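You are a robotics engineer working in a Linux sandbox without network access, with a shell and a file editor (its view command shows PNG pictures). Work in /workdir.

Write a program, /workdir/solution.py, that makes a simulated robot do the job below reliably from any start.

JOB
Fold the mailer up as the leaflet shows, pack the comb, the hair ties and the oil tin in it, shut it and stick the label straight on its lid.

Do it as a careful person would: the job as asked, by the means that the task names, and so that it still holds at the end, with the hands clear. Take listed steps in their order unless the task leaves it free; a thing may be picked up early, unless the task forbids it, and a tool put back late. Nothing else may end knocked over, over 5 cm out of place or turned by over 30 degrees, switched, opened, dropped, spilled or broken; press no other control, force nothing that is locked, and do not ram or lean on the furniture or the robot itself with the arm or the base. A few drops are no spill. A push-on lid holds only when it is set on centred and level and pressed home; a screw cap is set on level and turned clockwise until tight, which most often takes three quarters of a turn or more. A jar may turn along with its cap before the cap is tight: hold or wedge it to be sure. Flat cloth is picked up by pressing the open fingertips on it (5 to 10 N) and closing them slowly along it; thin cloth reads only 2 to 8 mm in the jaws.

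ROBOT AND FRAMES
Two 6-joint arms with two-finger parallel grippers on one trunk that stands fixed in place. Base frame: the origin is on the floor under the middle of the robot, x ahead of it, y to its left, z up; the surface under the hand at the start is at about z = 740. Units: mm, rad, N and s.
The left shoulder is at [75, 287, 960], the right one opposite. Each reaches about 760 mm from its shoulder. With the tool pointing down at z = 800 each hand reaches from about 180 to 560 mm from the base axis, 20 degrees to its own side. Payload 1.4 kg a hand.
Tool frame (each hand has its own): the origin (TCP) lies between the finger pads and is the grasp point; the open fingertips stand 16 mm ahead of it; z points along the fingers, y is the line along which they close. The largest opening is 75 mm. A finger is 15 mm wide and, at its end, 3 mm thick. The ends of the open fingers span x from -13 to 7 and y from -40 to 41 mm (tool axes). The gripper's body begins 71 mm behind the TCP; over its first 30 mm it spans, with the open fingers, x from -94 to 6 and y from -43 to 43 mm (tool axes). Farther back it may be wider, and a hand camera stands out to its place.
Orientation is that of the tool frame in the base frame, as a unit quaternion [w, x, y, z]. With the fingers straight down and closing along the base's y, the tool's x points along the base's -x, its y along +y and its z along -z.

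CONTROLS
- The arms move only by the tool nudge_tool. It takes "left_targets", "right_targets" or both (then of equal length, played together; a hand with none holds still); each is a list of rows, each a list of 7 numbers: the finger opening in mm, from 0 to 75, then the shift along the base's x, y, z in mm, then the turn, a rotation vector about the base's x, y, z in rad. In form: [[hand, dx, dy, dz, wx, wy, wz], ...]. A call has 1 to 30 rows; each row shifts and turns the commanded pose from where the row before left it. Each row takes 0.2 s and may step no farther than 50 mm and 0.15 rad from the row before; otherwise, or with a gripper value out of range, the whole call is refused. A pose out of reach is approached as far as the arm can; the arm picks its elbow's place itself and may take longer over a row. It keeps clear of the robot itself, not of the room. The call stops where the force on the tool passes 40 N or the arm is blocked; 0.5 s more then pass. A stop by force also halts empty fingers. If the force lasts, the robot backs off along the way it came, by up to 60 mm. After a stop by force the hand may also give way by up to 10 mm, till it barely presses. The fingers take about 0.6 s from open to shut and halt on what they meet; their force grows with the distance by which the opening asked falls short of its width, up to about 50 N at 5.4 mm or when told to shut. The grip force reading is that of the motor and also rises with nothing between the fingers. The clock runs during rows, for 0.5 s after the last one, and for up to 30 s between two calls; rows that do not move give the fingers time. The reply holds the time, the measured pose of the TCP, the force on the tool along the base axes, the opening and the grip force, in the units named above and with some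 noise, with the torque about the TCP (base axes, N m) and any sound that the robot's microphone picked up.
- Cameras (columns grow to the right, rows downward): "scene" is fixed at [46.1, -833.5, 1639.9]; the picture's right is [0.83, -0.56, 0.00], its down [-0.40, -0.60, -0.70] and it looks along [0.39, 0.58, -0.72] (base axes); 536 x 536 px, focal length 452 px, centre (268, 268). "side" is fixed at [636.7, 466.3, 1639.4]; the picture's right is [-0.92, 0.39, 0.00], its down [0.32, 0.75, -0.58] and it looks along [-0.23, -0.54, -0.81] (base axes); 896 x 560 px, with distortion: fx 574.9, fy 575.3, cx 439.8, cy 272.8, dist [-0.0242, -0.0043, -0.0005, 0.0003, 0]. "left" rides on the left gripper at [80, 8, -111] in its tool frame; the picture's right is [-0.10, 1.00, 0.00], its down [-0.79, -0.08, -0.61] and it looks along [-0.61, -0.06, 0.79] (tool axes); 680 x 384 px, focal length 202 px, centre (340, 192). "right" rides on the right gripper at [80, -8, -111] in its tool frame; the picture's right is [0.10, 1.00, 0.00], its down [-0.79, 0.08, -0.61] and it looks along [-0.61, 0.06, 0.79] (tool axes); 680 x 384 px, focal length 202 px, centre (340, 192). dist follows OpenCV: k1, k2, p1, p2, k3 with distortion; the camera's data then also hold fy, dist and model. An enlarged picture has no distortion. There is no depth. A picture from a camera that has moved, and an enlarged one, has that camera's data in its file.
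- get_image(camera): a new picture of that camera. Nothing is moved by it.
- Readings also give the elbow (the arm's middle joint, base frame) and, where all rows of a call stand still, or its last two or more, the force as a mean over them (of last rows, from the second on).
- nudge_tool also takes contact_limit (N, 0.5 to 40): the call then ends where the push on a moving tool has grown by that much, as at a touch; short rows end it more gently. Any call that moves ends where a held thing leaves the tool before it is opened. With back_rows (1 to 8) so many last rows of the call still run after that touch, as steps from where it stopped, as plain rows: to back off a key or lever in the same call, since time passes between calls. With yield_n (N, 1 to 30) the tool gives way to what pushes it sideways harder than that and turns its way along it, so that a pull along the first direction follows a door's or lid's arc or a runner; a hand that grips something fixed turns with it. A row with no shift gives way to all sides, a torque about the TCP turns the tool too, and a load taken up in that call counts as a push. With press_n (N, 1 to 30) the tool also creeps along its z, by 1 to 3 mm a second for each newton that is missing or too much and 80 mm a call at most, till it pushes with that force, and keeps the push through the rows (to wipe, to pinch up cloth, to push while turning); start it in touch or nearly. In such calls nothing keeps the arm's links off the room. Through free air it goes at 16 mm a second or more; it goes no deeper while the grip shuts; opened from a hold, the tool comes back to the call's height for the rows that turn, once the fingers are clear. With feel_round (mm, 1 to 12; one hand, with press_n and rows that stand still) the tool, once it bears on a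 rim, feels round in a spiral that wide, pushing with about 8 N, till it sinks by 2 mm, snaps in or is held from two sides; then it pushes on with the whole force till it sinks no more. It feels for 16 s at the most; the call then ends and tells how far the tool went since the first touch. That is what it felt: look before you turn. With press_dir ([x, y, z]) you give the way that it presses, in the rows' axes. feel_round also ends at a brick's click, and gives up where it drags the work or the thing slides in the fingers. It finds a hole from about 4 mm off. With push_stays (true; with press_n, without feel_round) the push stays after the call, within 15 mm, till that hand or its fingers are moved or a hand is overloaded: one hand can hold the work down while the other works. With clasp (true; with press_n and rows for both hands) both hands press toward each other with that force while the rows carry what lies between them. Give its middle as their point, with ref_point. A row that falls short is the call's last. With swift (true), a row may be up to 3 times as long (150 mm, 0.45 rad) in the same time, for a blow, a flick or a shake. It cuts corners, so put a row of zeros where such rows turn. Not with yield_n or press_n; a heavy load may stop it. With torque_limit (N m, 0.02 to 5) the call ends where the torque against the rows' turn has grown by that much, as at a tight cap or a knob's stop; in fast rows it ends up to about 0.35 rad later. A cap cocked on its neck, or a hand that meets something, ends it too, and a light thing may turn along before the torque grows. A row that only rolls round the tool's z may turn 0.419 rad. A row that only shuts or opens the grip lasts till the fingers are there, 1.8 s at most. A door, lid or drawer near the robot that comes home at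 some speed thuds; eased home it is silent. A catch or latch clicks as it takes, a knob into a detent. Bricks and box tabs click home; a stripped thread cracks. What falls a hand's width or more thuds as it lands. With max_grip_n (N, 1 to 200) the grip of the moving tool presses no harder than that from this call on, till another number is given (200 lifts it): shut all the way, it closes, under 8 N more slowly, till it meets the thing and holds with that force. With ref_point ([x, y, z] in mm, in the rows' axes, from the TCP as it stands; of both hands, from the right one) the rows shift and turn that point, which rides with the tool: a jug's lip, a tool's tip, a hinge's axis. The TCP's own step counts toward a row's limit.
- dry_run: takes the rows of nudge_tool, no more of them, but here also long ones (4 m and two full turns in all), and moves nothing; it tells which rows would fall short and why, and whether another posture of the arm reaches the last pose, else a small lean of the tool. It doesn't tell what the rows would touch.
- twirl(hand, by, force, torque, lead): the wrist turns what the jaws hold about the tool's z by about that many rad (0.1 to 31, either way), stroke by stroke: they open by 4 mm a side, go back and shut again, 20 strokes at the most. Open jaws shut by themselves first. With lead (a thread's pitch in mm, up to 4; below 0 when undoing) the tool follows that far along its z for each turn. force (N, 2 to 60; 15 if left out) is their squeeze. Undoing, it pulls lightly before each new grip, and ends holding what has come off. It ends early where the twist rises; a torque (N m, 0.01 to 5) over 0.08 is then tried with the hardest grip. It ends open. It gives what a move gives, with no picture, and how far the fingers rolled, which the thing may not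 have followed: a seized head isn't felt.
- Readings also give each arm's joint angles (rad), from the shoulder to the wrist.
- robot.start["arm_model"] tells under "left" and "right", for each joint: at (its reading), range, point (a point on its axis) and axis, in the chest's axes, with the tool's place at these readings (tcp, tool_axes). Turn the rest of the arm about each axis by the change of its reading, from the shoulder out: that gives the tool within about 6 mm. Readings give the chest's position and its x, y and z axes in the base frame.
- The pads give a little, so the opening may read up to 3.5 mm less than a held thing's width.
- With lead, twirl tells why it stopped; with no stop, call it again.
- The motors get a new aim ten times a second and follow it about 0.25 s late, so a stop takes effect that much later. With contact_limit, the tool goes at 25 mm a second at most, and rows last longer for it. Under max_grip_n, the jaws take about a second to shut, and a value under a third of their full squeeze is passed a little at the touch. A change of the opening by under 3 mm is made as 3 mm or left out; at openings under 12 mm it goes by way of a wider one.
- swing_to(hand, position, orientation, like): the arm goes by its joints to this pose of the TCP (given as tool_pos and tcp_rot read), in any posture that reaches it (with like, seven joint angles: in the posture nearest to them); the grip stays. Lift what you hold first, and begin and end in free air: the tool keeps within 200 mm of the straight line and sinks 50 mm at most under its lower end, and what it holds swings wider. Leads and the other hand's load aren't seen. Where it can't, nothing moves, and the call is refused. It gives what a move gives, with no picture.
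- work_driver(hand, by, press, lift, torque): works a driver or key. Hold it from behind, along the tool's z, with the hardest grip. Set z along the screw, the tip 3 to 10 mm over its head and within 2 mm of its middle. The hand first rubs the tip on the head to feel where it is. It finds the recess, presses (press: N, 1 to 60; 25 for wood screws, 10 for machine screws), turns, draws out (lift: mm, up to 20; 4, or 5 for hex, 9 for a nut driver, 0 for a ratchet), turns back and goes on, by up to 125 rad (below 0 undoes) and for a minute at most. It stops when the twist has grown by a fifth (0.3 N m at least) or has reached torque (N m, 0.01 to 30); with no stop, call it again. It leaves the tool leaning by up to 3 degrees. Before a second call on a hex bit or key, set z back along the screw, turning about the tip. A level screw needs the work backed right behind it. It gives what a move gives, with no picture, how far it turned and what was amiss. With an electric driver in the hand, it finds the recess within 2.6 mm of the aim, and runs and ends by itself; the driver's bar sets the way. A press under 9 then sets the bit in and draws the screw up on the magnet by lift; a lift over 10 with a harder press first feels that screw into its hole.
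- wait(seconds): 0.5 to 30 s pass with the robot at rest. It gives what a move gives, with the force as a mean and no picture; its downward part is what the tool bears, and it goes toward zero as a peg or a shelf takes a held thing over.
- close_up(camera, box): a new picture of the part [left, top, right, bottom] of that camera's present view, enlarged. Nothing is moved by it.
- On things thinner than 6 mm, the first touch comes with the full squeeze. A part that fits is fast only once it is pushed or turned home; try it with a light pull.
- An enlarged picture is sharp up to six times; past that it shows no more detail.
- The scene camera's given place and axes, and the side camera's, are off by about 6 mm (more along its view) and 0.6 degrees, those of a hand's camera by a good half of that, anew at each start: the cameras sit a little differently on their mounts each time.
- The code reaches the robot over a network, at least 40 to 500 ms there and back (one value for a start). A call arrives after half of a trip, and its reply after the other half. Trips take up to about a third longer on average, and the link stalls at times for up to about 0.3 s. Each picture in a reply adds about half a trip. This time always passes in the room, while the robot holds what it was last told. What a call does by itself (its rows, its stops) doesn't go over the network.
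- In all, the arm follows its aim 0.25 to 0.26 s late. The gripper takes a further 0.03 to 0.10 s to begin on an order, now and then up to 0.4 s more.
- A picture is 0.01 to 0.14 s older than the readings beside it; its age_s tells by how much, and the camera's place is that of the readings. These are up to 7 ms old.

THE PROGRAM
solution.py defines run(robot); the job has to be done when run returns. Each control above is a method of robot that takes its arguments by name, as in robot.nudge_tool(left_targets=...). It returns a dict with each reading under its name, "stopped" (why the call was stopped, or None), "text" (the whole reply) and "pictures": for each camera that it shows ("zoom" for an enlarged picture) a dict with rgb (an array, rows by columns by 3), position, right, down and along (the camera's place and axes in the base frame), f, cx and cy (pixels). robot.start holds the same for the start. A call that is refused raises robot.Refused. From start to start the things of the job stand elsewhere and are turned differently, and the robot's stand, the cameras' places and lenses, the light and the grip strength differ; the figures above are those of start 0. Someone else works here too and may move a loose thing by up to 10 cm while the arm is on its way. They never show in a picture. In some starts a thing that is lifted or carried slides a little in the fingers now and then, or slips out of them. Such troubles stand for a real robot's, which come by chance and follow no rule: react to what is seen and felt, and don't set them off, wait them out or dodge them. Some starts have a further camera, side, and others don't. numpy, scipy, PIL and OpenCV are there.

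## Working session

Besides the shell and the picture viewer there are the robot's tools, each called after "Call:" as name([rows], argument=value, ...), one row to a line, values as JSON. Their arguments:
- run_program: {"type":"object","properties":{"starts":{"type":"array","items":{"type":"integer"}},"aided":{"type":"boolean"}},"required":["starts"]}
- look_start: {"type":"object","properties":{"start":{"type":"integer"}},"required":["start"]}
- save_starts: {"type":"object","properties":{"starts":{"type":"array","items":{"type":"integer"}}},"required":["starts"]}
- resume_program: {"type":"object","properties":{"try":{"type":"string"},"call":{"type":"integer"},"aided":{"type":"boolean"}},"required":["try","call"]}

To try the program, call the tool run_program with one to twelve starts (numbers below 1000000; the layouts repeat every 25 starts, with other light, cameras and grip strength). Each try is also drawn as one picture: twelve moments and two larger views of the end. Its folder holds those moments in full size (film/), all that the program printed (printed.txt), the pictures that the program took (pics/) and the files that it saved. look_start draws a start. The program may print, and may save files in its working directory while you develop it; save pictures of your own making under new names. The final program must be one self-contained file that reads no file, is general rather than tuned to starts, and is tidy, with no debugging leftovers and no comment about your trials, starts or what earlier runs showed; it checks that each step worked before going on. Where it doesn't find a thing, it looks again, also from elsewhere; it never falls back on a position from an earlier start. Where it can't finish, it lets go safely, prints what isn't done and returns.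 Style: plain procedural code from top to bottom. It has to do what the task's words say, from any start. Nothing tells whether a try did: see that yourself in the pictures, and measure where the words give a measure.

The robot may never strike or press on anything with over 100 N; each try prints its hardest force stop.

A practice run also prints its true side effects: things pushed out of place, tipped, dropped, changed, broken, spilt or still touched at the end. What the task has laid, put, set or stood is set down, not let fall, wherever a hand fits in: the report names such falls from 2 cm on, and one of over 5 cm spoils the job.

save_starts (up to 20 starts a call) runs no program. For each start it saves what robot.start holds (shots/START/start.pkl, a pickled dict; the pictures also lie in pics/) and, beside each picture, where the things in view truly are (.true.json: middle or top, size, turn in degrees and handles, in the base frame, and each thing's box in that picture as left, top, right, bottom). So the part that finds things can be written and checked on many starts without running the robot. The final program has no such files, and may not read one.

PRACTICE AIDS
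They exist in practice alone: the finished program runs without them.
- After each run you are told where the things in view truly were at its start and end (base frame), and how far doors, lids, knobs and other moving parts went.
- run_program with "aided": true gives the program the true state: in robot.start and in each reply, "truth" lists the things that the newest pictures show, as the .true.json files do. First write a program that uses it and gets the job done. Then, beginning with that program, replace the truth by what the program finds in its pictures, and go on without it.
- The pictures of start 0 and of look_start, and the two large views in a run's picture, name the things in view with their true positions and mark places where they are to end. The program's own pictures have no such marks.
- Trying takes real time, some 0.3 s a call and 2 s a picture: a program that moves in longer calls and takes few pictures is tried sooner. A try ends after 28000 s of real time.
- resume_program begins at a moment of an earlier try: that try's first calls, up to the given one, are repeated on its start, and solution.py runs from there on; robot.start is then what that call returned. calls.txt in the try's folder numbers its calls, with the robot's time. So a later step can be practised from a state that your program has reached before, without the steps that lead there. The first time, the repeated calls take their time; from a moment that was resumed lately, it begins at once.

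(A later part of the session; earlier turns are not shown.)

```bash
cd /workdir; ls; ls dev tools
```

```text
__pycache__
dev
pics
runs
shots
solution.py
start0
tools
view
dev:
blob.py
box.py
cal22.py
dbg.py
e1.py
e10.py
e11.py
e2.py
e3.py
e4.py
e5.py
e6.py
e7.py
e8.py
e9.py
kin.py
mot.py
mot_old.py
s1.py
vis0.py

tools:
blob.py
col.py
common.py
geo.py
kp.py
lay.py
mk.sh
mont.py
off.py
out.sh
reach.py
t1.py
t2.py
t3.py
t4.py
t5.py
t6.py
top.py
```

```bash
cd /workdir; cat dev/kin.py dev/box.py dev/mot.py
```

```text
import numpy as np, cv2, pickle, time, re
from scipy.spatial.transform import Rotation as Rot
A=lambda *v: np.array(v[0] if len(v)==1 else v,float)
def rot(v): return cv2.Rodrigues(np.asarray(v,float).reshape(3,1))[0]
def rvec(R): return Rot.from_matrix(R).as_rotvec()
def qmat(q): return Rot.from_quat([q[1],q[2],q[3],q[0]]).as_matrix()
def unit(v): v=np.asarray(v,float); return v/np.linalg.norm(v)
def T(R=None,p=(0,0,0)):
    M=np.eye(4)
    if R is not None: M[:3,:3]=R
    M[:3,3]=p; return M
def Rz(deg): return rot([0,0,np.radians(deg)])
def Ry(deg): return rot([0,np.radians(deg),0])
def Rx(deg): return rot([np.radians(deg),0,0])
DOWN=np.diag([-1.,1,-1])
J=[0,1,3,4,5,6]
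def make_arm(start,h):
    m=start['arm_model'][h]; C=A(start['chest position'])
    U,_,V=np.linalg.svd(A(m['tool_axes']).T)
    return dict(at=A(m['at'])[J],lo=A(m['range'])[J,0],hi=A(m['range'])[J,1],pt=A(m['point'])[J]+C,ax=A([unit(m['axis'][j]) for j in J]),tool=T(U@V,A(m['tcp'])+C))
def fk(arm,q,full=False):
    M=np.eye(4); P=[];X=[]
    for i in range(6):
        P.append(M[:3,:3]@arm['pt'][i]+M[:3,3]); X.append(M[:3,:3]@arm['ax'][i])
        R=rot(arm['ax'][i]*(q[i]-arm['at'][i])); M=M@T(R,arm['pt'][i]-R@arm['pt'][i])
    M=M@arm['tool']
    return (M,A(P),A(X)) if full else M
def jac(arm,q):
    M,P,X=fk(arm,q,True)
    return M,np.vstack([np.cross(X,M[:3,3]-P).T,X.T])
def ik(arm,G,q,offset=0,margin=0.03,n=40):
    q=A(q).copy(); W=A(1,1,1,200,200,200)
    for _ in range(n):
        M,Jm=jac(arm,q); e=np.r_[G[:3,3]-M[:3,3],rvec(G[:3,:3]@M[:3,:3].T)]*W
        if np.linalg.norm(e)<0.2: break
        Jw=Jm*W[:,None]; d=np.linalg.solve(Jw.T@Jw+25*np.eye(6),Jw.T@e)
        q=np.clip(q+d*min(1,0.4/np.abs(d).max()),arm['lo']+offset+margin,arm['hi']+offset-margin)
    return q,np.linalg.norm(e)
def pose(r,h): return T(qmat(r[h+'_tcp_rot']),r[h+'_tool_pos'])
EAR=A([(95,62),(146,62),(150.5,67),(150.5,106),(127,120),(95,122)])
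def quad(x0,x1,y0,y1): return A([(x0,y0),(x1,y0),(x1,y1),(x0,y1)])
PANELS={'base':(None,(0,0),(1,0),quad(-98.3,98.3,-59,59)),
 'front':('base',(0,-59),(0,-1),quad(-95,95,-124,-59)),
 'back':('base',(0,59),(0,1),quad(-95,95,59,124)),
 'lid':('back',(0,124),(0,1),quad(-87.2,87.2,124,238.6)),
 'flap':('lid',(0,238.6),(0,1),A([(83.2,238.6),(83.2,275),(76,292),(63,297),(-63,297),(-76,292),(-83.2,275),(-83.2,238.6)]))}
for s in (1,-1):
    PANELS['front ear',s]=('front',(95*s,0),(s,0),EAR*(s,-1))
    PANELS['back ear',s]=('back',(95*s,0),(s,0),EAR*(s,1))
    PANELS['outer',s]=('base',(98.3*s,0),(s,0),quad(98.3*s,163.3*s,-60.5,60.5))
    PANELS['top',s]=(('outer',s),(163.3*s,0),(s,0),quad(163.3*s,170.2*s,-58,58))
    PANELS['inner',s]=(('top',s),(170.2*s,0),(s,0),A([(170.2,-58),(234.5,-53),(234.5,53),(170.2,58)])*(s,1))
    PANELS['wing',s]=('lid',(87.2*s,0),(s,0),A([(87.2,126),(105,130),(119,139),(134,157),(144,174),(144,212),(87.2,231)])*(s,1))
def panel_frame(name,bends):
    parent,at,out,_=PANELS[name]
    if parent is None: return np.eye(4)
    R=rot(A(out[1],-out[0],0)*np.radians(bends.get(name,0))); o=A(*at,1.5)
    return panel_frame(parent,bends)@T(R,o-R@o)
def on(name,bends,x,y,z=1.5): return (panel_frame(name,bends)@[x,y,z,1])[:3]
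HANDS=('left','right')
SIDE={'left':-1,'right':1}
OTHER={'left':'right','right':'left'}
TABLE=740.
TIP=A(0,0,16)
BIAS=np.radians([0.1,-0.1,-0.25,0.05,0.08,0.08])
PLAY=np.radians([0.14,0.07,0.05,0.05,0.12,0.05])
STIFF=A(80,80,80,10,10,10)*1000
ARM={}; S={}
def band(a,q):
    """Joint friction, as the angle by which each joint trails its command."""
    M,P,X=fk(a,q,True)
    mass=[(1,(P[1]+P[2])/2,1.5),(2,(P[2]+P[3])/2,1.0),(3,(P[3]+P[4])/2,0.45),(4,P[5],0.4),(5,(M@[-35,0,-100,1])[:3],0.7)]
    load=A([abs(sum(m*(X[j,1]*(p-P[j])[0]-X[j,0]*(p-P[j])[1]) for k,p,m in mass if k>=j)) for j in range(6)])*0.00981
    return np.radians(A(0.3,0.3,0.35,0.72,0.55,0.55)+A(0,0.11,0.11,0.22,0.1,0)*load)
def setup(robot):
    S.update(robot=robot,r=robot.start,sounds=[])
    for h in HANDS:
        a=ARM[h]=make_arm(robot.start,h); G=pose(robot.start,h)
        a.update(cmd=G,q=a['at'].copy(),qd=a['at'].copy(),lead=np.zeros(6),extra=np.zeros(6),w=75.,sent=75.,push=np.zeros(3),pivot=TIP,lost=False,cal=np.zeros(18))
        a['cam']=np.linalg.inv(G)@cam_T(robot.start['pictures'][h])
def true_fk(h,q,cal=None):
    a=ARM[h]; c=a['cal'] if cal is None else cal; R=rot(np.radians(c[9:12])); o=a['pt'][0]
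    return T(R,o-R@o+c[6:9])@fk(a,q+np.radians(c[:6]))
def true_ik(h,G,q):
    a=ARM[h]; c=a['cal']; R=rot(np.radians(c[9:12])); o=a['pt'][0]; dq=np.radians(c[:6])
    q,e=ik(a,np.linalg.inv(T(R,o-R@o+c[6:9]))@G,q+dq,dq)
    return q-dq,e
def mount(h,cal=None):
    c=ARM[h]['cal'] if cal is None else cal
    return ARM[h]['cam']@T(rot(np.radians(c[15:18])),c[12:15])
def here(h): return true_fk(h,ARM[h]['q'])
def aim(h): return true_fk(h,ARM[h]['qd'])
def pt(M,p): return np.asarray(p,float)@M[:3,:3].T+M[:3,3]
def mix(Ma,Mb,t,pivot=TIP):
    R=rot(rvec(Mb[:3,:3]@Ma[:3,:3].T)*t)@Ma[:3,:3]
    return T(R,pt(Ma,pivot)*(1-t)+pt(Mb,pivot)*t-R@pivot)
def gap(Ma,Mb): return np.linalg.norm(Ma[:3,3]-Mb[:3,3]),np.linalg.norm(rvec(Mb[:3,:3]@Ma[:3,:3].T))
def take(r):
    S['r']=r
    for h in HANDS: ARM[h]['q']=A(r[h+'_joint angles'])[J]
    note(r) #dbg
def state(h): a=ARM[h]; return a['qd'],a['w'],a['push'],a['pivot']
def rows_to(states):
    """Rows that take the hands to these states (joints, opening, push, its point), allowing for friction and load."""
    steps={}
    for h,(q,w,push,pivot) in states.items():
        a=ARM[h]; b=band(a,q)
        a['extra']*=np.exp(-np.abs(q-a['qd'])/0.03)
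        a.update(lead=np.clip(a['lead']+8*(q-a['qd'])/b,-1,1),qd=q,push=push,pivot=pivot)
        if abs(w-a['sent'])>=3 or w==a['w']: a['sent']=w
        M,P,X=fk(a,q,True); give=np.cross(X,pt(M,pivot)-P)@push/STIFF
        G=fk(a,np.clip(q+a['lead']*b+BIAS+a['extra']+give,a['lo']+0.012,a['hi']-0.012))
        steps[h]=np.r_[G[:3,3]-a['cmd'][:3,3],rvec(G[:3,:3]@a['cmd'][:3,:3].T)]; a.update(cmd=G,w=w)
    k=int(max(max(np.linalg.norm(s[:3])/49,np.linalg.norm(s[3:])/0.147) for s in steps.values()))+1
    return [{h:[float(ARM[h]['sent']),*map(float,s/k)] for h,s in steps.items()}]*k
def play(tracks,rest=2,**limits):
    """Plays the hands' tracks of states. After a jolt has stopped them, it takes them up again, twice at most."""
    count=max(map(len,tracks.values()))+rest; i=jolts=0; rows=[]
    while i<count or rows:
        while i<count and len(rows)<30:
            rows+=[(i,row) for row in rows_to({h:t[min(i,len(t)-1)] for h,t in tracks.items()})]; i+=1
        sent,rows=rows[:30],rows[30:]
        r=S['robot'].nudge_tool(**{h+'_targets':[row[h] for _,row in sent] for h in tracks},**limits); take(r)
        short=re.search(r'out of reach[^\n]*?row (\d+)',r['text'])
        if not r['stopped'] and not short: continue
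        found=short or re.search(r'row (\d+)',r['stopped']); k=min(int(found[1]),len(sent)) if found else len(sent)
        idle={h:[state(h)] for h in HANDS if h not in tracks}
        for h in HANDS if r['stopped'] else tracks:
            a=ARM[h]; G=pose(r,h)
            if not r['stopped']:
                G=a['cmd'].copy(); a['lost']=True
                for _,row in reversed(sent[k:]+rows): G=T(rot(row[h][4:]).T@G[:3,:3],G[:3,3]-row[h][1:4])
            a.update(cmd=G,qd=a['q'].copy(),lead=np.zeros(6),extra=np.zeros(6),push=np.zeros(3))
        jolts+=1
        if jolts>2 or 'contact_limit' in limits: return False
        i=sent[k-1][0]; rows=[]
        if r['stopped']: tracks={**tracks,**idle}
        else: i=min(i+1,count-1)
        for t in (0.25,0.5,0.75) if r['stopped'] else ():
            now={h:v[min(i,len(v)-1)] for h,v in tracks.items()}
            rows+=[(i,row) for row in rows_to({h:(ARM[h]['q']+(q-ARM[h]['q'])*t,w,push*t,pivot) for h,(q,w,push,pivot) in now.items()})]
    return True
def way(G,w=None,push=(0,0,0),pivot=TIP):
    """A waypoint: tool pose, opening, force to bear with, and the tool point that travels straight."""
    return dict(G=G,w=w,push=A(push),pivot=A(pivot))
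def move(speed=30,rest=2,limits={},**paths):
    """Moves the hands through their waypoints, at so many mm a row."""
    paths={h:[way(aim(h),ARM[h]['w'],ARM[h]['push'])]+(p if isinstance(p,list) else [p]) for h,p in paths.items()}
    tracks={h:[] for h in paths}; count=max(map(len,paths.values()))
    for p in paths.values(): p+=[p[-1]]*(count-len(p))
    for i in range(count-1):
        n=1
        for p in paths.values():
            a,b=p[i],p[i+1]; b=p[i+1]=dict(b,w=a['w'] if b['w'] is None else b['w'])
            far=np.linalg.norm(pt(a['G'],b['pivot'])-pt(b['G'],b['pivot']))
            n=max(n,int(np.ceil(max(far/speed,gap(a['G'],b['G'])[1]/min(0.12,speed*0.008),np.linalg.norm(a['push']-b['push'])/4))))
        for h,p in paths.items():
            a,b=p[i],p[i+1]
            for t in np.arange(1,n+1)/n:
                q,e=true_ik(h,mix(a['G'],b['G'],t,b['pivot']),tracks[h][-1][0] if tracks[h] else ARM[h]['qd'])
                tracks[h].append((q,a['w']+(b['w']-a['w'])*t,a['push']+(b['push']-a['push'])*t,b['pivot']))
            if e>2: say('IK short',h,e,b['G'][:3,3],np.degrees(q)) #dbg
    return play(tracks,rest,**limits)
def solve(h,G):
    """Joint angles for a pose, elbow up, and what is left of the miss."""
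    best=None
    for seed in [ARM[h]['qd']]+[A(0.7,0.7,1.3,0.8,1.57,roll) for roll in (0.7,-1.5,1.9)]:
        q,e=true_ik(h,G,seed)
        if best is None or e<best[1]: best=q,e
        if e<1: break
    return best
def resync(h):
    """After a row has fallen short, puts the commanded pose back where it is reckoned to be."""
    a=ARM[h]
    if not a['lost']: return
    G=fk(a,a['q']); x,y,z,w=Rot.from_matrix(G[:3,:3]).as_quat()
    try: take(S['robot'].swing_to(hand=h,position=G[:3,3].tolist(),orientation=[w,x,y,z],like=list(S['r'][h+'_joint angles'])))
    except S['robot'].Refused: return
    a.update(cmd=G,qd=a['q'].copy(),lead=np.zeros(6),extra=np.zeros(6),lost=False)
def swing(rest=1,**goals):
    """Goes joint by joint to a waypoint in free air."""
    for h in goals: resync(h)
    ends={h:solve(h,g['G']) for h,g in goals.items()}; n=1
    for h,(q,e) in ends.items():
        if e>2: say('IK short',h,e,goals[h]['G'][:3,3],np.degrees(q)) #dbg
        n=max(n,int(np.ceil(max((np.abs(q-ARM[h]['qd'])/A(.08,.08,.1,.13,.13,.14)).max(),gap(aim(h),goals[h]['G'])[0]/40))))
    play({h:[(ARM[h]['qd']+(q-ARM[h]['qd'])*t,ARM[h]['w'] if goals[h]['w'] is None else goals[h]['w'],np.zeros(3),TIP) for t in np.arange(1,n+1)/n] for h,(q,e) in ends.items()},rest)
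    if any(ARM[h]['lost'] for h in goals):
        for h in goals: resync(h)
        move(**goals)
def grip(h,w,force=200,rest=4):
    a=ARM[h]; play({h:[(a['qd'],w,a['push'],a['pivot'])]},rest,max_grip_n=force)
    return S['r'][h+'_width']
def trim(*hands,tol=1.2,tries=3):
    """Works off what friction has left between the hands and their aims."""
    for _ in range(tries):
        off=[h for h in hands if gap(here(h),aim(h))[0]>tol]
        if not off: return
        for h in off:
            a=ARM[h]; e=a['qd']-a['q']; big=np.abs(e)>np.radians([0.08,0.1,0.1,0.2,0.25,0.4])
            a['extra']=np.where(big,np.where(e*a['lead']>0,a['extra']+0.8*e,0),a['extra']); a['lead']=np.where(big,np.sign(e),a['lead'])
        play({h:[state(h)] for h in off},2)
def tool(z,x):
    z=unit(z); x=unit(A(x)-z*(z@A(x))); return A([x,np.cross(z,x),z]).T
def lean(azimuth,tilt):
    """The direction that points to this azimuth, so many degrees off straight down."""
    a,t=np.radians([azimuth,tilt]); return A(np.cos(a)*np.sin(t),np.sin(a)*np.sin(t),-np.cos(t))
def toward(azimuth): return lean(azimuth,90)
def hand(F,p,z,x,w=0,finger=None,push=(0,0,0)):
    """A waypoint in frame F, which may be mirrored: fingertips at p, pointing along z, camera toward x.
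    With finger, the fingertip that lies toward that direction goes to p."""
    R=tool(F[:3,:3]@A(z),F[:3,:3]@A(x)); pivot=TIP
    if finger is not None: pivot=A(0,np.sign(R[:,1]@F[:3,:3]@A(finger))*w/2,16)
    return way(T(R,pt(F,p)-R@pivot),w,F[:3,:3]@A(push),pivot)
def shifted(wp,by,**changes): return dict(wp,G=T(None,by)@wp['G'],**{'push':np.zeros(3),**changes})
def rise(by,speed=25,*hands):
    move(speed,0,**{h:way(T(None,(0,0,by))@aim(h)) for h in hands})
WORLD=T(None,(0,0,TABLE))
def mirror(B,s): return B@np.diag([s,1,1,1.])
```

```bash
cd /workdir; cat dev/s1.py dev/e10.py dev/dbg.py dev/cal22.py; cat tools/mk.sh tools/out.sh tools/blob.py
```

```text
REST={'left':way(T(Rz(-20)@DOWN,(300,330,960))),'right':way(T(Rz(20)@DOWN,(280,-300,960)))}
def slide(B1,pl,pr,N=5,cams=(120,240),az=90):
    B=S['B']; P=dict(left=pl,right=pr)
    def at(B,h,z,F=(0,0,0)): s=SIDE[h]; return hand(WORLD,pt(B,(*P[h],z))-(0,0,TABLE),lean(az*s,15),toward(cams[s>0]),0,push=F)
    def drag(h,t):
        Ba,Bb=mix(B,B1,t-0.05,np.zeros(3)),mix(B,B1,t,np.zeros(3))
        return at(Bb,h,3,0.7*N*unit(pt(Bb,(*P[h],0))-pt(Ba,(*P[h],0)))-(0,0,N))
    swing(**{h:at(B,h,90) for h in HANDS})
    move(12,2,**{h:[at(B,h,6),at(B,h,3,(0,0,-N))] for h in HANDS})
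    move(8,3,**{h:[drag(h,t) for t in np.linspace(0,1,6)] for h in HANDS})
    S['B']=B1
    move(15,0,**{h:[at(B1,h,4),at(B1,h,100)] for h in HANDS})
    S['B']=truthB(); say(S['B'][:3,3],TRUTH['mailer']['yaw'])
def anchor(h,F,p,z,x,w=0,force=15):
    g=hand(F,(*p,3),z,x,w); swing(**{h:shifted(g,(0,0,90))})
    move(15,0,**{h:shifted(g,(0,0,7))}); move(3,1,**{h:[g,dict(g,push=A(0,0,-force))]}); rep('anchor',h)
def look(tag=''):
    S['B']=truthB(); return S['B']
def lever(h,F,edge,out,x,top,N=12,G=13):
    """One finger bears on the card, the other takes the edge by friction, and the hand rolls about the first."""
    f=-toward(out); p=A(edge)+67*f[:2]
    def at(l,w=75,push=N): return hand(F,(*(p-f[:2]*(75-max(w,60))/2),3),lean(out,l),toward(x),w,finger=f,push=(0,0,-push))
    g=at(-5.5,75,0)
    swing(**{h:shifted(g,(0,0,50))}); move(12,2,**{h:shifted(g,(0,0,11))}); trim(h)
    move(3,0,**{h:[g,at(-5.5),at(-4.5)]})
    w=grip(h,0,7,1); rep('shut',h)
    move(1,1,dict(max_grip_n=G),**{h:dict(at(1,w),w=0)}); w=S['r'][h+'_width']; rep('slow',h)
    if w>40: move(5,1,dict(max_grip_n=G),**{h:dict(at(top,w),w=0)})
    held=S['r'][h+'_width']>40
    if held: hold(7)
    rep('rolled',h); w=min(75,S['r'][h+'_width']+8); grip(h,w,200,0)
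    move(8,0,**{h:[way(mix(aim(h),g['G'],0.15,g['pivot']),w,pivot=g['pivot']),shifted(g,(0,0,50),w=75)]}); rep('up',h)
    return held
CREASE=0.021
def hinge(name):
    """The crease's length, and its place and outward direction on the flat blank."""
    _,at,out,poly=PANELS[name]; along=poly@A(out[1],-out[0]); return np.ptp(along),A(at),A(out)
def against(B,name,bends,p,angle,z,x,rest=0,w=0,finger=None):
    """The waypoint that holds a panel at this angle, with the tips on its outer face at p."""
    length,at,out=hinge(name); F=panel_frame(name,{**bends,name:angle})
    force=CREASE*length*np.clip(angle-rest,0,0.4*angle+8.4)/((A(p)-at)@out)
    return hand(B,pt(F,(*p,-2.5)),z,x,w,finger,F[:3,2]*force)
def sprung(angle): return 0.59*angle
def hold(seconds): take(S['robot'].wait(seconds=seconds))
def overbend(h,B,name,p,plan,cam,rest,top,press=0,secs=8):
    plan=A(plan)
    def at(a,rest,extra=0):
        az,tilt=(np.interp(a,plan[:,0],plan[:,i]) for i in (1,2))
        g=against(B,name,{},p,a,lean(az,tilt),toward(az+cam),rest)
        return dict(g,push=g['push']-A(0,0,extra+0.5*np.linalg.norm(g['push'])*np.clip((a-60)/30,0,1)))
    move(6,1,**{h:[at(a,rest) for a in np.linspace(plan[0,0],top,9)]}); rep('top',h)
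    if press: move(6,2,**{h:at(top+4,rest,press)}); rep('press',h)
    hold(secs); rep('held',h)
    rest=sprung(top)
    move(10,1,**{h:[at(a,rest) for a in np.linspace(top,rest-15,7)[1:]]}); rep('back',h)
def tpose(n):
    t=TRUTH[n]; return S['off']@T(Rz(t['yaw']),(*t['centre'][:2],740))
def carry(n,width,to,tilt,yaw):
    h='left'
    for _ in range(2):
        F=tpose(n); az=0 if F[0,0]>0 else 180
        if n=='oil tin': F=T(Rz(-10),F[:3,3]); az=0
        g=hand(F,(0,0,5),lean(az,tilt),toward(az+180),75)
        swing(left=shifted(g,(0,0,90)))
    move(12,3,left=g); grip(h,0,15,6); rep('got',h)
    rise(70,20,h); p=hand(T(Rz(yaw),(*to,740)),(0,0,4),lean(0,tilt),toward(180),0)
    move(left=shifted(p,(0,0,70))); move(10,2,left=p); grip(h,75); rise(90,25,h)
def lift_off(*hands,by=70):
    move(8,0,**{h:way(T(None,(0,0,4))@aim(h)) for h in hands}); rise(by,20,*hands)
def raise_front():
    for i in range(3):
        if lever('left',look(),(0,-124),-90,180,46): break
    anchor('left',look(),(50,40),lean(-50,30),toward(180),0,18); B=look()
    def f(p): return hand(B,p,lean(85,30),toward(-5),0)
    swing(right=f((78,-129,70))); move(10,1,right=[f((78,-129,18)),f((78,-117,18))])
    overbend('right',B,'front',(78,-116),((26,85,30),(50,85,40),(90,90,50),(120,95,40),(150,100,25)),-90,24,139,10)
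    move(15,0,right=f((85,-110,100))); lift_off('left'); swing(right=REST['right'])
def raise_back():
    h='left'
    for i in range(4):
        if lever('left',look(),(-144,193),180,-90,22): break
    anchor('right',look(),(205,0),lean(0,0),toward(-90),55,18); B=look()
    def f(p,w=40): return hand(B,p,lean(0,55),toward(-90),w,finger=(0,0,-1))
    swing(left=f((-149,193,50))); move(10,1,left=[f((-149,193,10)),f((-149,193,2.5))])
    move(4,1,left=[f(p) for p in ((-135,193,8),(-123,193,24),(-113,193,17))])
    move(4,6,dict(max_grip_n=15),left=f((-112,193,18),0)); rep('pinch',h)
    def pinch(th,phi,tw,w=0,out=0): return hand(B@panel_frame(('wing',-1),{'back':th,('wing',-1):phi}),(-118-out,193,1.5),Rz(tw)@A(1,0,0),Rz(tw)@A(0,-1,0),w)
    move(8,1,left=[pinch(*k) for k in ((15,30,0),(30,22,0),(45,14,-7),(60,6,-15),(75,0,-22),(92,-3,-28))]); hold(5); rep('raised',h)
    move(8,1,left=[pinch(70,2,-20),pinch(50,8,-10)]); grip(h,30,200,1); move(10,1,left=pinch(50,8,-10,30,60)); rep('let go',h); B=look()
    move(15,0,left=[hand(B,p,lean(az,t),toward(az-90),0) for p,az,t in (((-190,150,60),-10,65),((-170,140,24),-10,62))])
    move(8,1,left=[hand(B,p,lean(az,t),toward(az-90),0) for p,az,t in (((-110,130,24),-25,62),((-60,115,30),-40,65),((0,104,36),-50,65))])
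    overbend(h,B,'back',(0,116),((48,-50,65),(75,-55,60),(90,-50,55),(110,-45,45),(130,-45,35),(150,-45,25)),-90,44,139,11)
    move(15,0,left=hand(B,(-150,130,60),lean(-25,60),toward(-115),0)); rise(120,30,h); lift_off('right'); rep('done',h)
    swing(**REST)
def shift(B1):
    """Moves the box by its front wall."""
    h='right'
    def at(B,z,w): return hand(B,(45,-62,z),lean(0,0),toward(0),w)
    B=look(); swing(right=at(B,110,40)); move(15,1,right=at(B,42,40)); grip(h,0,12,3); rep('wall',h)
    move(10,3,right=[at(mix(B,B1,t,np.zeros(3)),43,0) for t in (0.33,0.67,1)])
    grip(h,40,200,1); rise(70,25,h); look(); say(S['B'][:3,3],TRUTH['mailer']['yaw'])
WALLS={'front':84,'back':84}
def ear(n,a,r=45,u=25): return on((n+' ear',1),{**WALLS,(n+' ear',1):a},95+r,(59+u)*(1 if n=='back' else -1),-2)
def ears(h):
    s=SIDE[h]; anchor(OTHER[h],mirror(look(),s),(-205,-10),lean(0,0),toward(-90),55,15); F=mirror(look(),s)
    def f(n,a,r=45,up=0): return shifted(hand(F,ear(n,a,r),*((lean(190,60),toward(-80)) if n=='back' else (lean(170,48),toward(-10))),0),(0,0,up))
    for n in ('back','front'):
        swing(**{h:f(n,-22,90,60)}); move(12,0,**{h:[f(n,-22,75),f(n,-22)]})
        move(7,1,**{h:[f(n,a) for a in (0,20,40,60,80)]}); hold(4); rep(n,h)
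        move(12,0,**{h:[f(n,55,48),f(n,25,60),f(n,10,90,20)]}); rep('off',h)
    def g(a,r=45): p=ear('back',a,r); return hand(F,(p[0],0,26),lean(180,48),toward(0),min(75,2*p[1]-3),push=(-2*np.clip(a-45,0,45)/45,0,0))
    move(15,2,**{h:shifted(g(25),F[:3,0]*35)}); move(7,2,**{h:[g(a) for a in (25,45,60,75,90,105,120,135,148)]}); hold(7); rep('both',h)
    move(10,0,**{h:[g(120),g(95),shifted(g(90),F[:3,0]*70)]}); rep('out',h)
def run(robot):
    begin22(robot)
    swing(right=REST['right'])
    carry('hair ties',48,(330,520),0,30); carry('oil tin',52,(220,470),0,30); carry('comb',40,(490,490),30,20)
    slide(T(Rz(-50),(375,50,740)),(-110,20),(110,-20))
    swing(right=REST['right']); mark('A')
    raise_front(); mark('B')
    raise_back(); mark('C')
    shift(T(Rz(-90),(350,70,740))); swing(right=REST['right']); mark('D')
    ears('left'); lift_off('right'); swing(**REST); both(); mark('E')
    dump()
np.set_printoptions(suppress=True,linewidth=200,precision=1)
LOG=[]; TRACE=[]; TRUTH={}
def say(*a):
    with open('out.txt','a') as f: print('%d/%.0f'%(S.get('calls',0),S['r']['clock']),*[np.round(x,1) if isinstance(x,(np.ndarray,float)) else x for x in a],file=f)
def note(r):
    S['calls']=S.get('calls',0)+1
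    for t in r.get('truth') or []: TRUTH[t['name']]=dict(t,at=S['calls'])
    if r.get('stopped'): say('STOPPED',r['stopped'][:90])
    x=[l for l in r['text'].split('\n') if not l.startswith(('clock','left_','right_','chest','stops so far','stopped in','left joints','right joints','truth'))]
    if x and 'left_width' in r: say('TEXT',x)
def short(n): return ''.join(w[0] for w in n.split()[1:]) if n!='mailer lid' else 'lid'
def angles(): return ' '.join('%s%s%.0f'%(short(n),'=' if t['at']==S['calls'] else '~',t['now']) for n,t in sorted(TRUTH.items()) if 'now' in t and abs(t['now'])>1)
def truthB():
    t=TRUTH['mailer']; return S['off']@T(Rz(t['yaw']),(*t['centre'][:2],740))
def rep(tag,h,finger=None):
    I=np.linalg.inv(S['B']); p=TIP; t=I@truthB() if 'mailer' in TRUTH else np.eye(4)
    say(tag,h[0],'tip',pt(I@here(h),p),'err',pt(I@here(h),p)-pt(I@aim(h),p),'F',I[:3,:3]@A(S['r'][h+'_ft_force']),'w',S['r'][h+'_width'],S['r'][h+'_finger_force'],'r',np.degrees(I[:3,:3]@rvec(here(h)[:3,:3]@aim(h)[:3,:3].T)),'B',A(t[0,3],t[1,3],np.degrees(np.arctan2(t[1,0],t[0,0]))).round(),angles())
def shot(cam,box=None,tag=''):
    r=S['robot'].close_up(camera=cam,box=[int(v) for v in box]) if box is not None else S['robot'].get_image(camera=cam)
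    note(r); p=r['pictures']['zoom' if box is not None else cam]
    LOG.append(dict(cam=cam,tag=tag,p=p,r={k:v for k,v in S['r'].items() if k.startswith(('left_','right_','clock'))},truth=r.get('truth'),lead={h:ARM[h]['lead'].copy() for h in HANDS}))
    return p
def zoom(cam,P,rad,tag=''):
    p=S['pics'][cam]; u,z=proj(p,cam_T(p),A(P)); r=rad*p['f']/z; H,Wd=p['rgb'].shape[:2]
    return shot(cam,[max(0,u[0]-r),max(0,u[1]-r),min(Wd,u[0]+r),min(H,u[1]+r)],tag)
def both(tag=''):
    for c in ('scene','side'): zoom(c,pt(S['B'],(0,0,60)),260,tag)
def mark(name):
    say('MARK',name)
    st={k:v for k,v in S.items() if k not in('robot','r','pics')}
    pics={c:dict(p,rgb=np.zeros(p['rgb'].shape[:2]+(0,))) for c,p in S['pics'].items()}
    pickle.dump((ARM,st,TRUTH,pics),open('mark_%s.pkl'%name,'wb'))
def resume(robot,blob):
    import base64
    arm,st,tr,pics=pickle.loads(base64.b64decode(blob)); ARM.update(arm); [ARM[h].setdefault('lost',False) for h in HANDS]; S.update(st,robot=robot,r=robot.start,pics=pics); TRUTH.update(tr)
def dump(): pickle.dump(LOG,open('log.pkl','wb'))
def begin22(robot):
    setup(robot); S['pics']=robot.start['pictures']; S['calls']=-1; note(robot.start); S['B']=B0
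    for h in HANDS: ARM[h]['cal']=A(CAL[h])
    S['off']=np.eye(4); S['off']=B0@np.linalg.inv(truthB())
CAL={'left': [-1.443, 0.894, 0.428, -0.131, -0.229, 2.407, 1.111, 1.517, -0.011, 0.25, -1.145, 0.11, -3.05, -1.251, -3.697, 0.156, 0.091, 0.117], 'right': [1.348, 0.831, 0.395, -4.236, -0.164, -1.247, -1.111, -1.517, 4.627, -0.195, -0.676, 0.102, 0.797, 1.324, 5.583, 0.112, 0.198, 0.084]}
B0=A([[0.3907, 0.92052, 0.0, 319.90088], [-0.92052, 0.3907, 0.0, 3.24493], [0.0, 0.0, 1.0, 740.0], [0.0, 0.0, 0.0, 1.0]])
cd /workdir; cat dev/kin.py dev/vis0.py dev/box.py dev/mot.py dev/cal22.py dev/dbg.py "$@" > solution.py; python3 -m py_compile solution.py
cd /workdir; d=$(ls -d runs/* | tail -1); echo $d; cut -c1-${1:-230} $d/out.txt | sed 's/  */ /g; s/\[ /[/g'; ls $d/pics/*zoom.png >/dev/null 2>&1 && python3 tools/mont.py view/a.png ${2:-4} ${3:-420} $(ls $d/pics/*zoom.png | tail -${4:-8})
import sys,base64,glob
d=glob.glob(f'/workdir/runs/{int(sys.argv[1]):03d}_*')[0]
open('/workdir/dev/blob.py','w').write('BLOB=%r\n'%base64.b64encode(open(f'{d}/mark_{sys.argv[2]}.pkl','rb').read()).decode())
print(d,[l for l in open(d+'/out.txt') if 'MARK '+sys.argv[2] in l])
```

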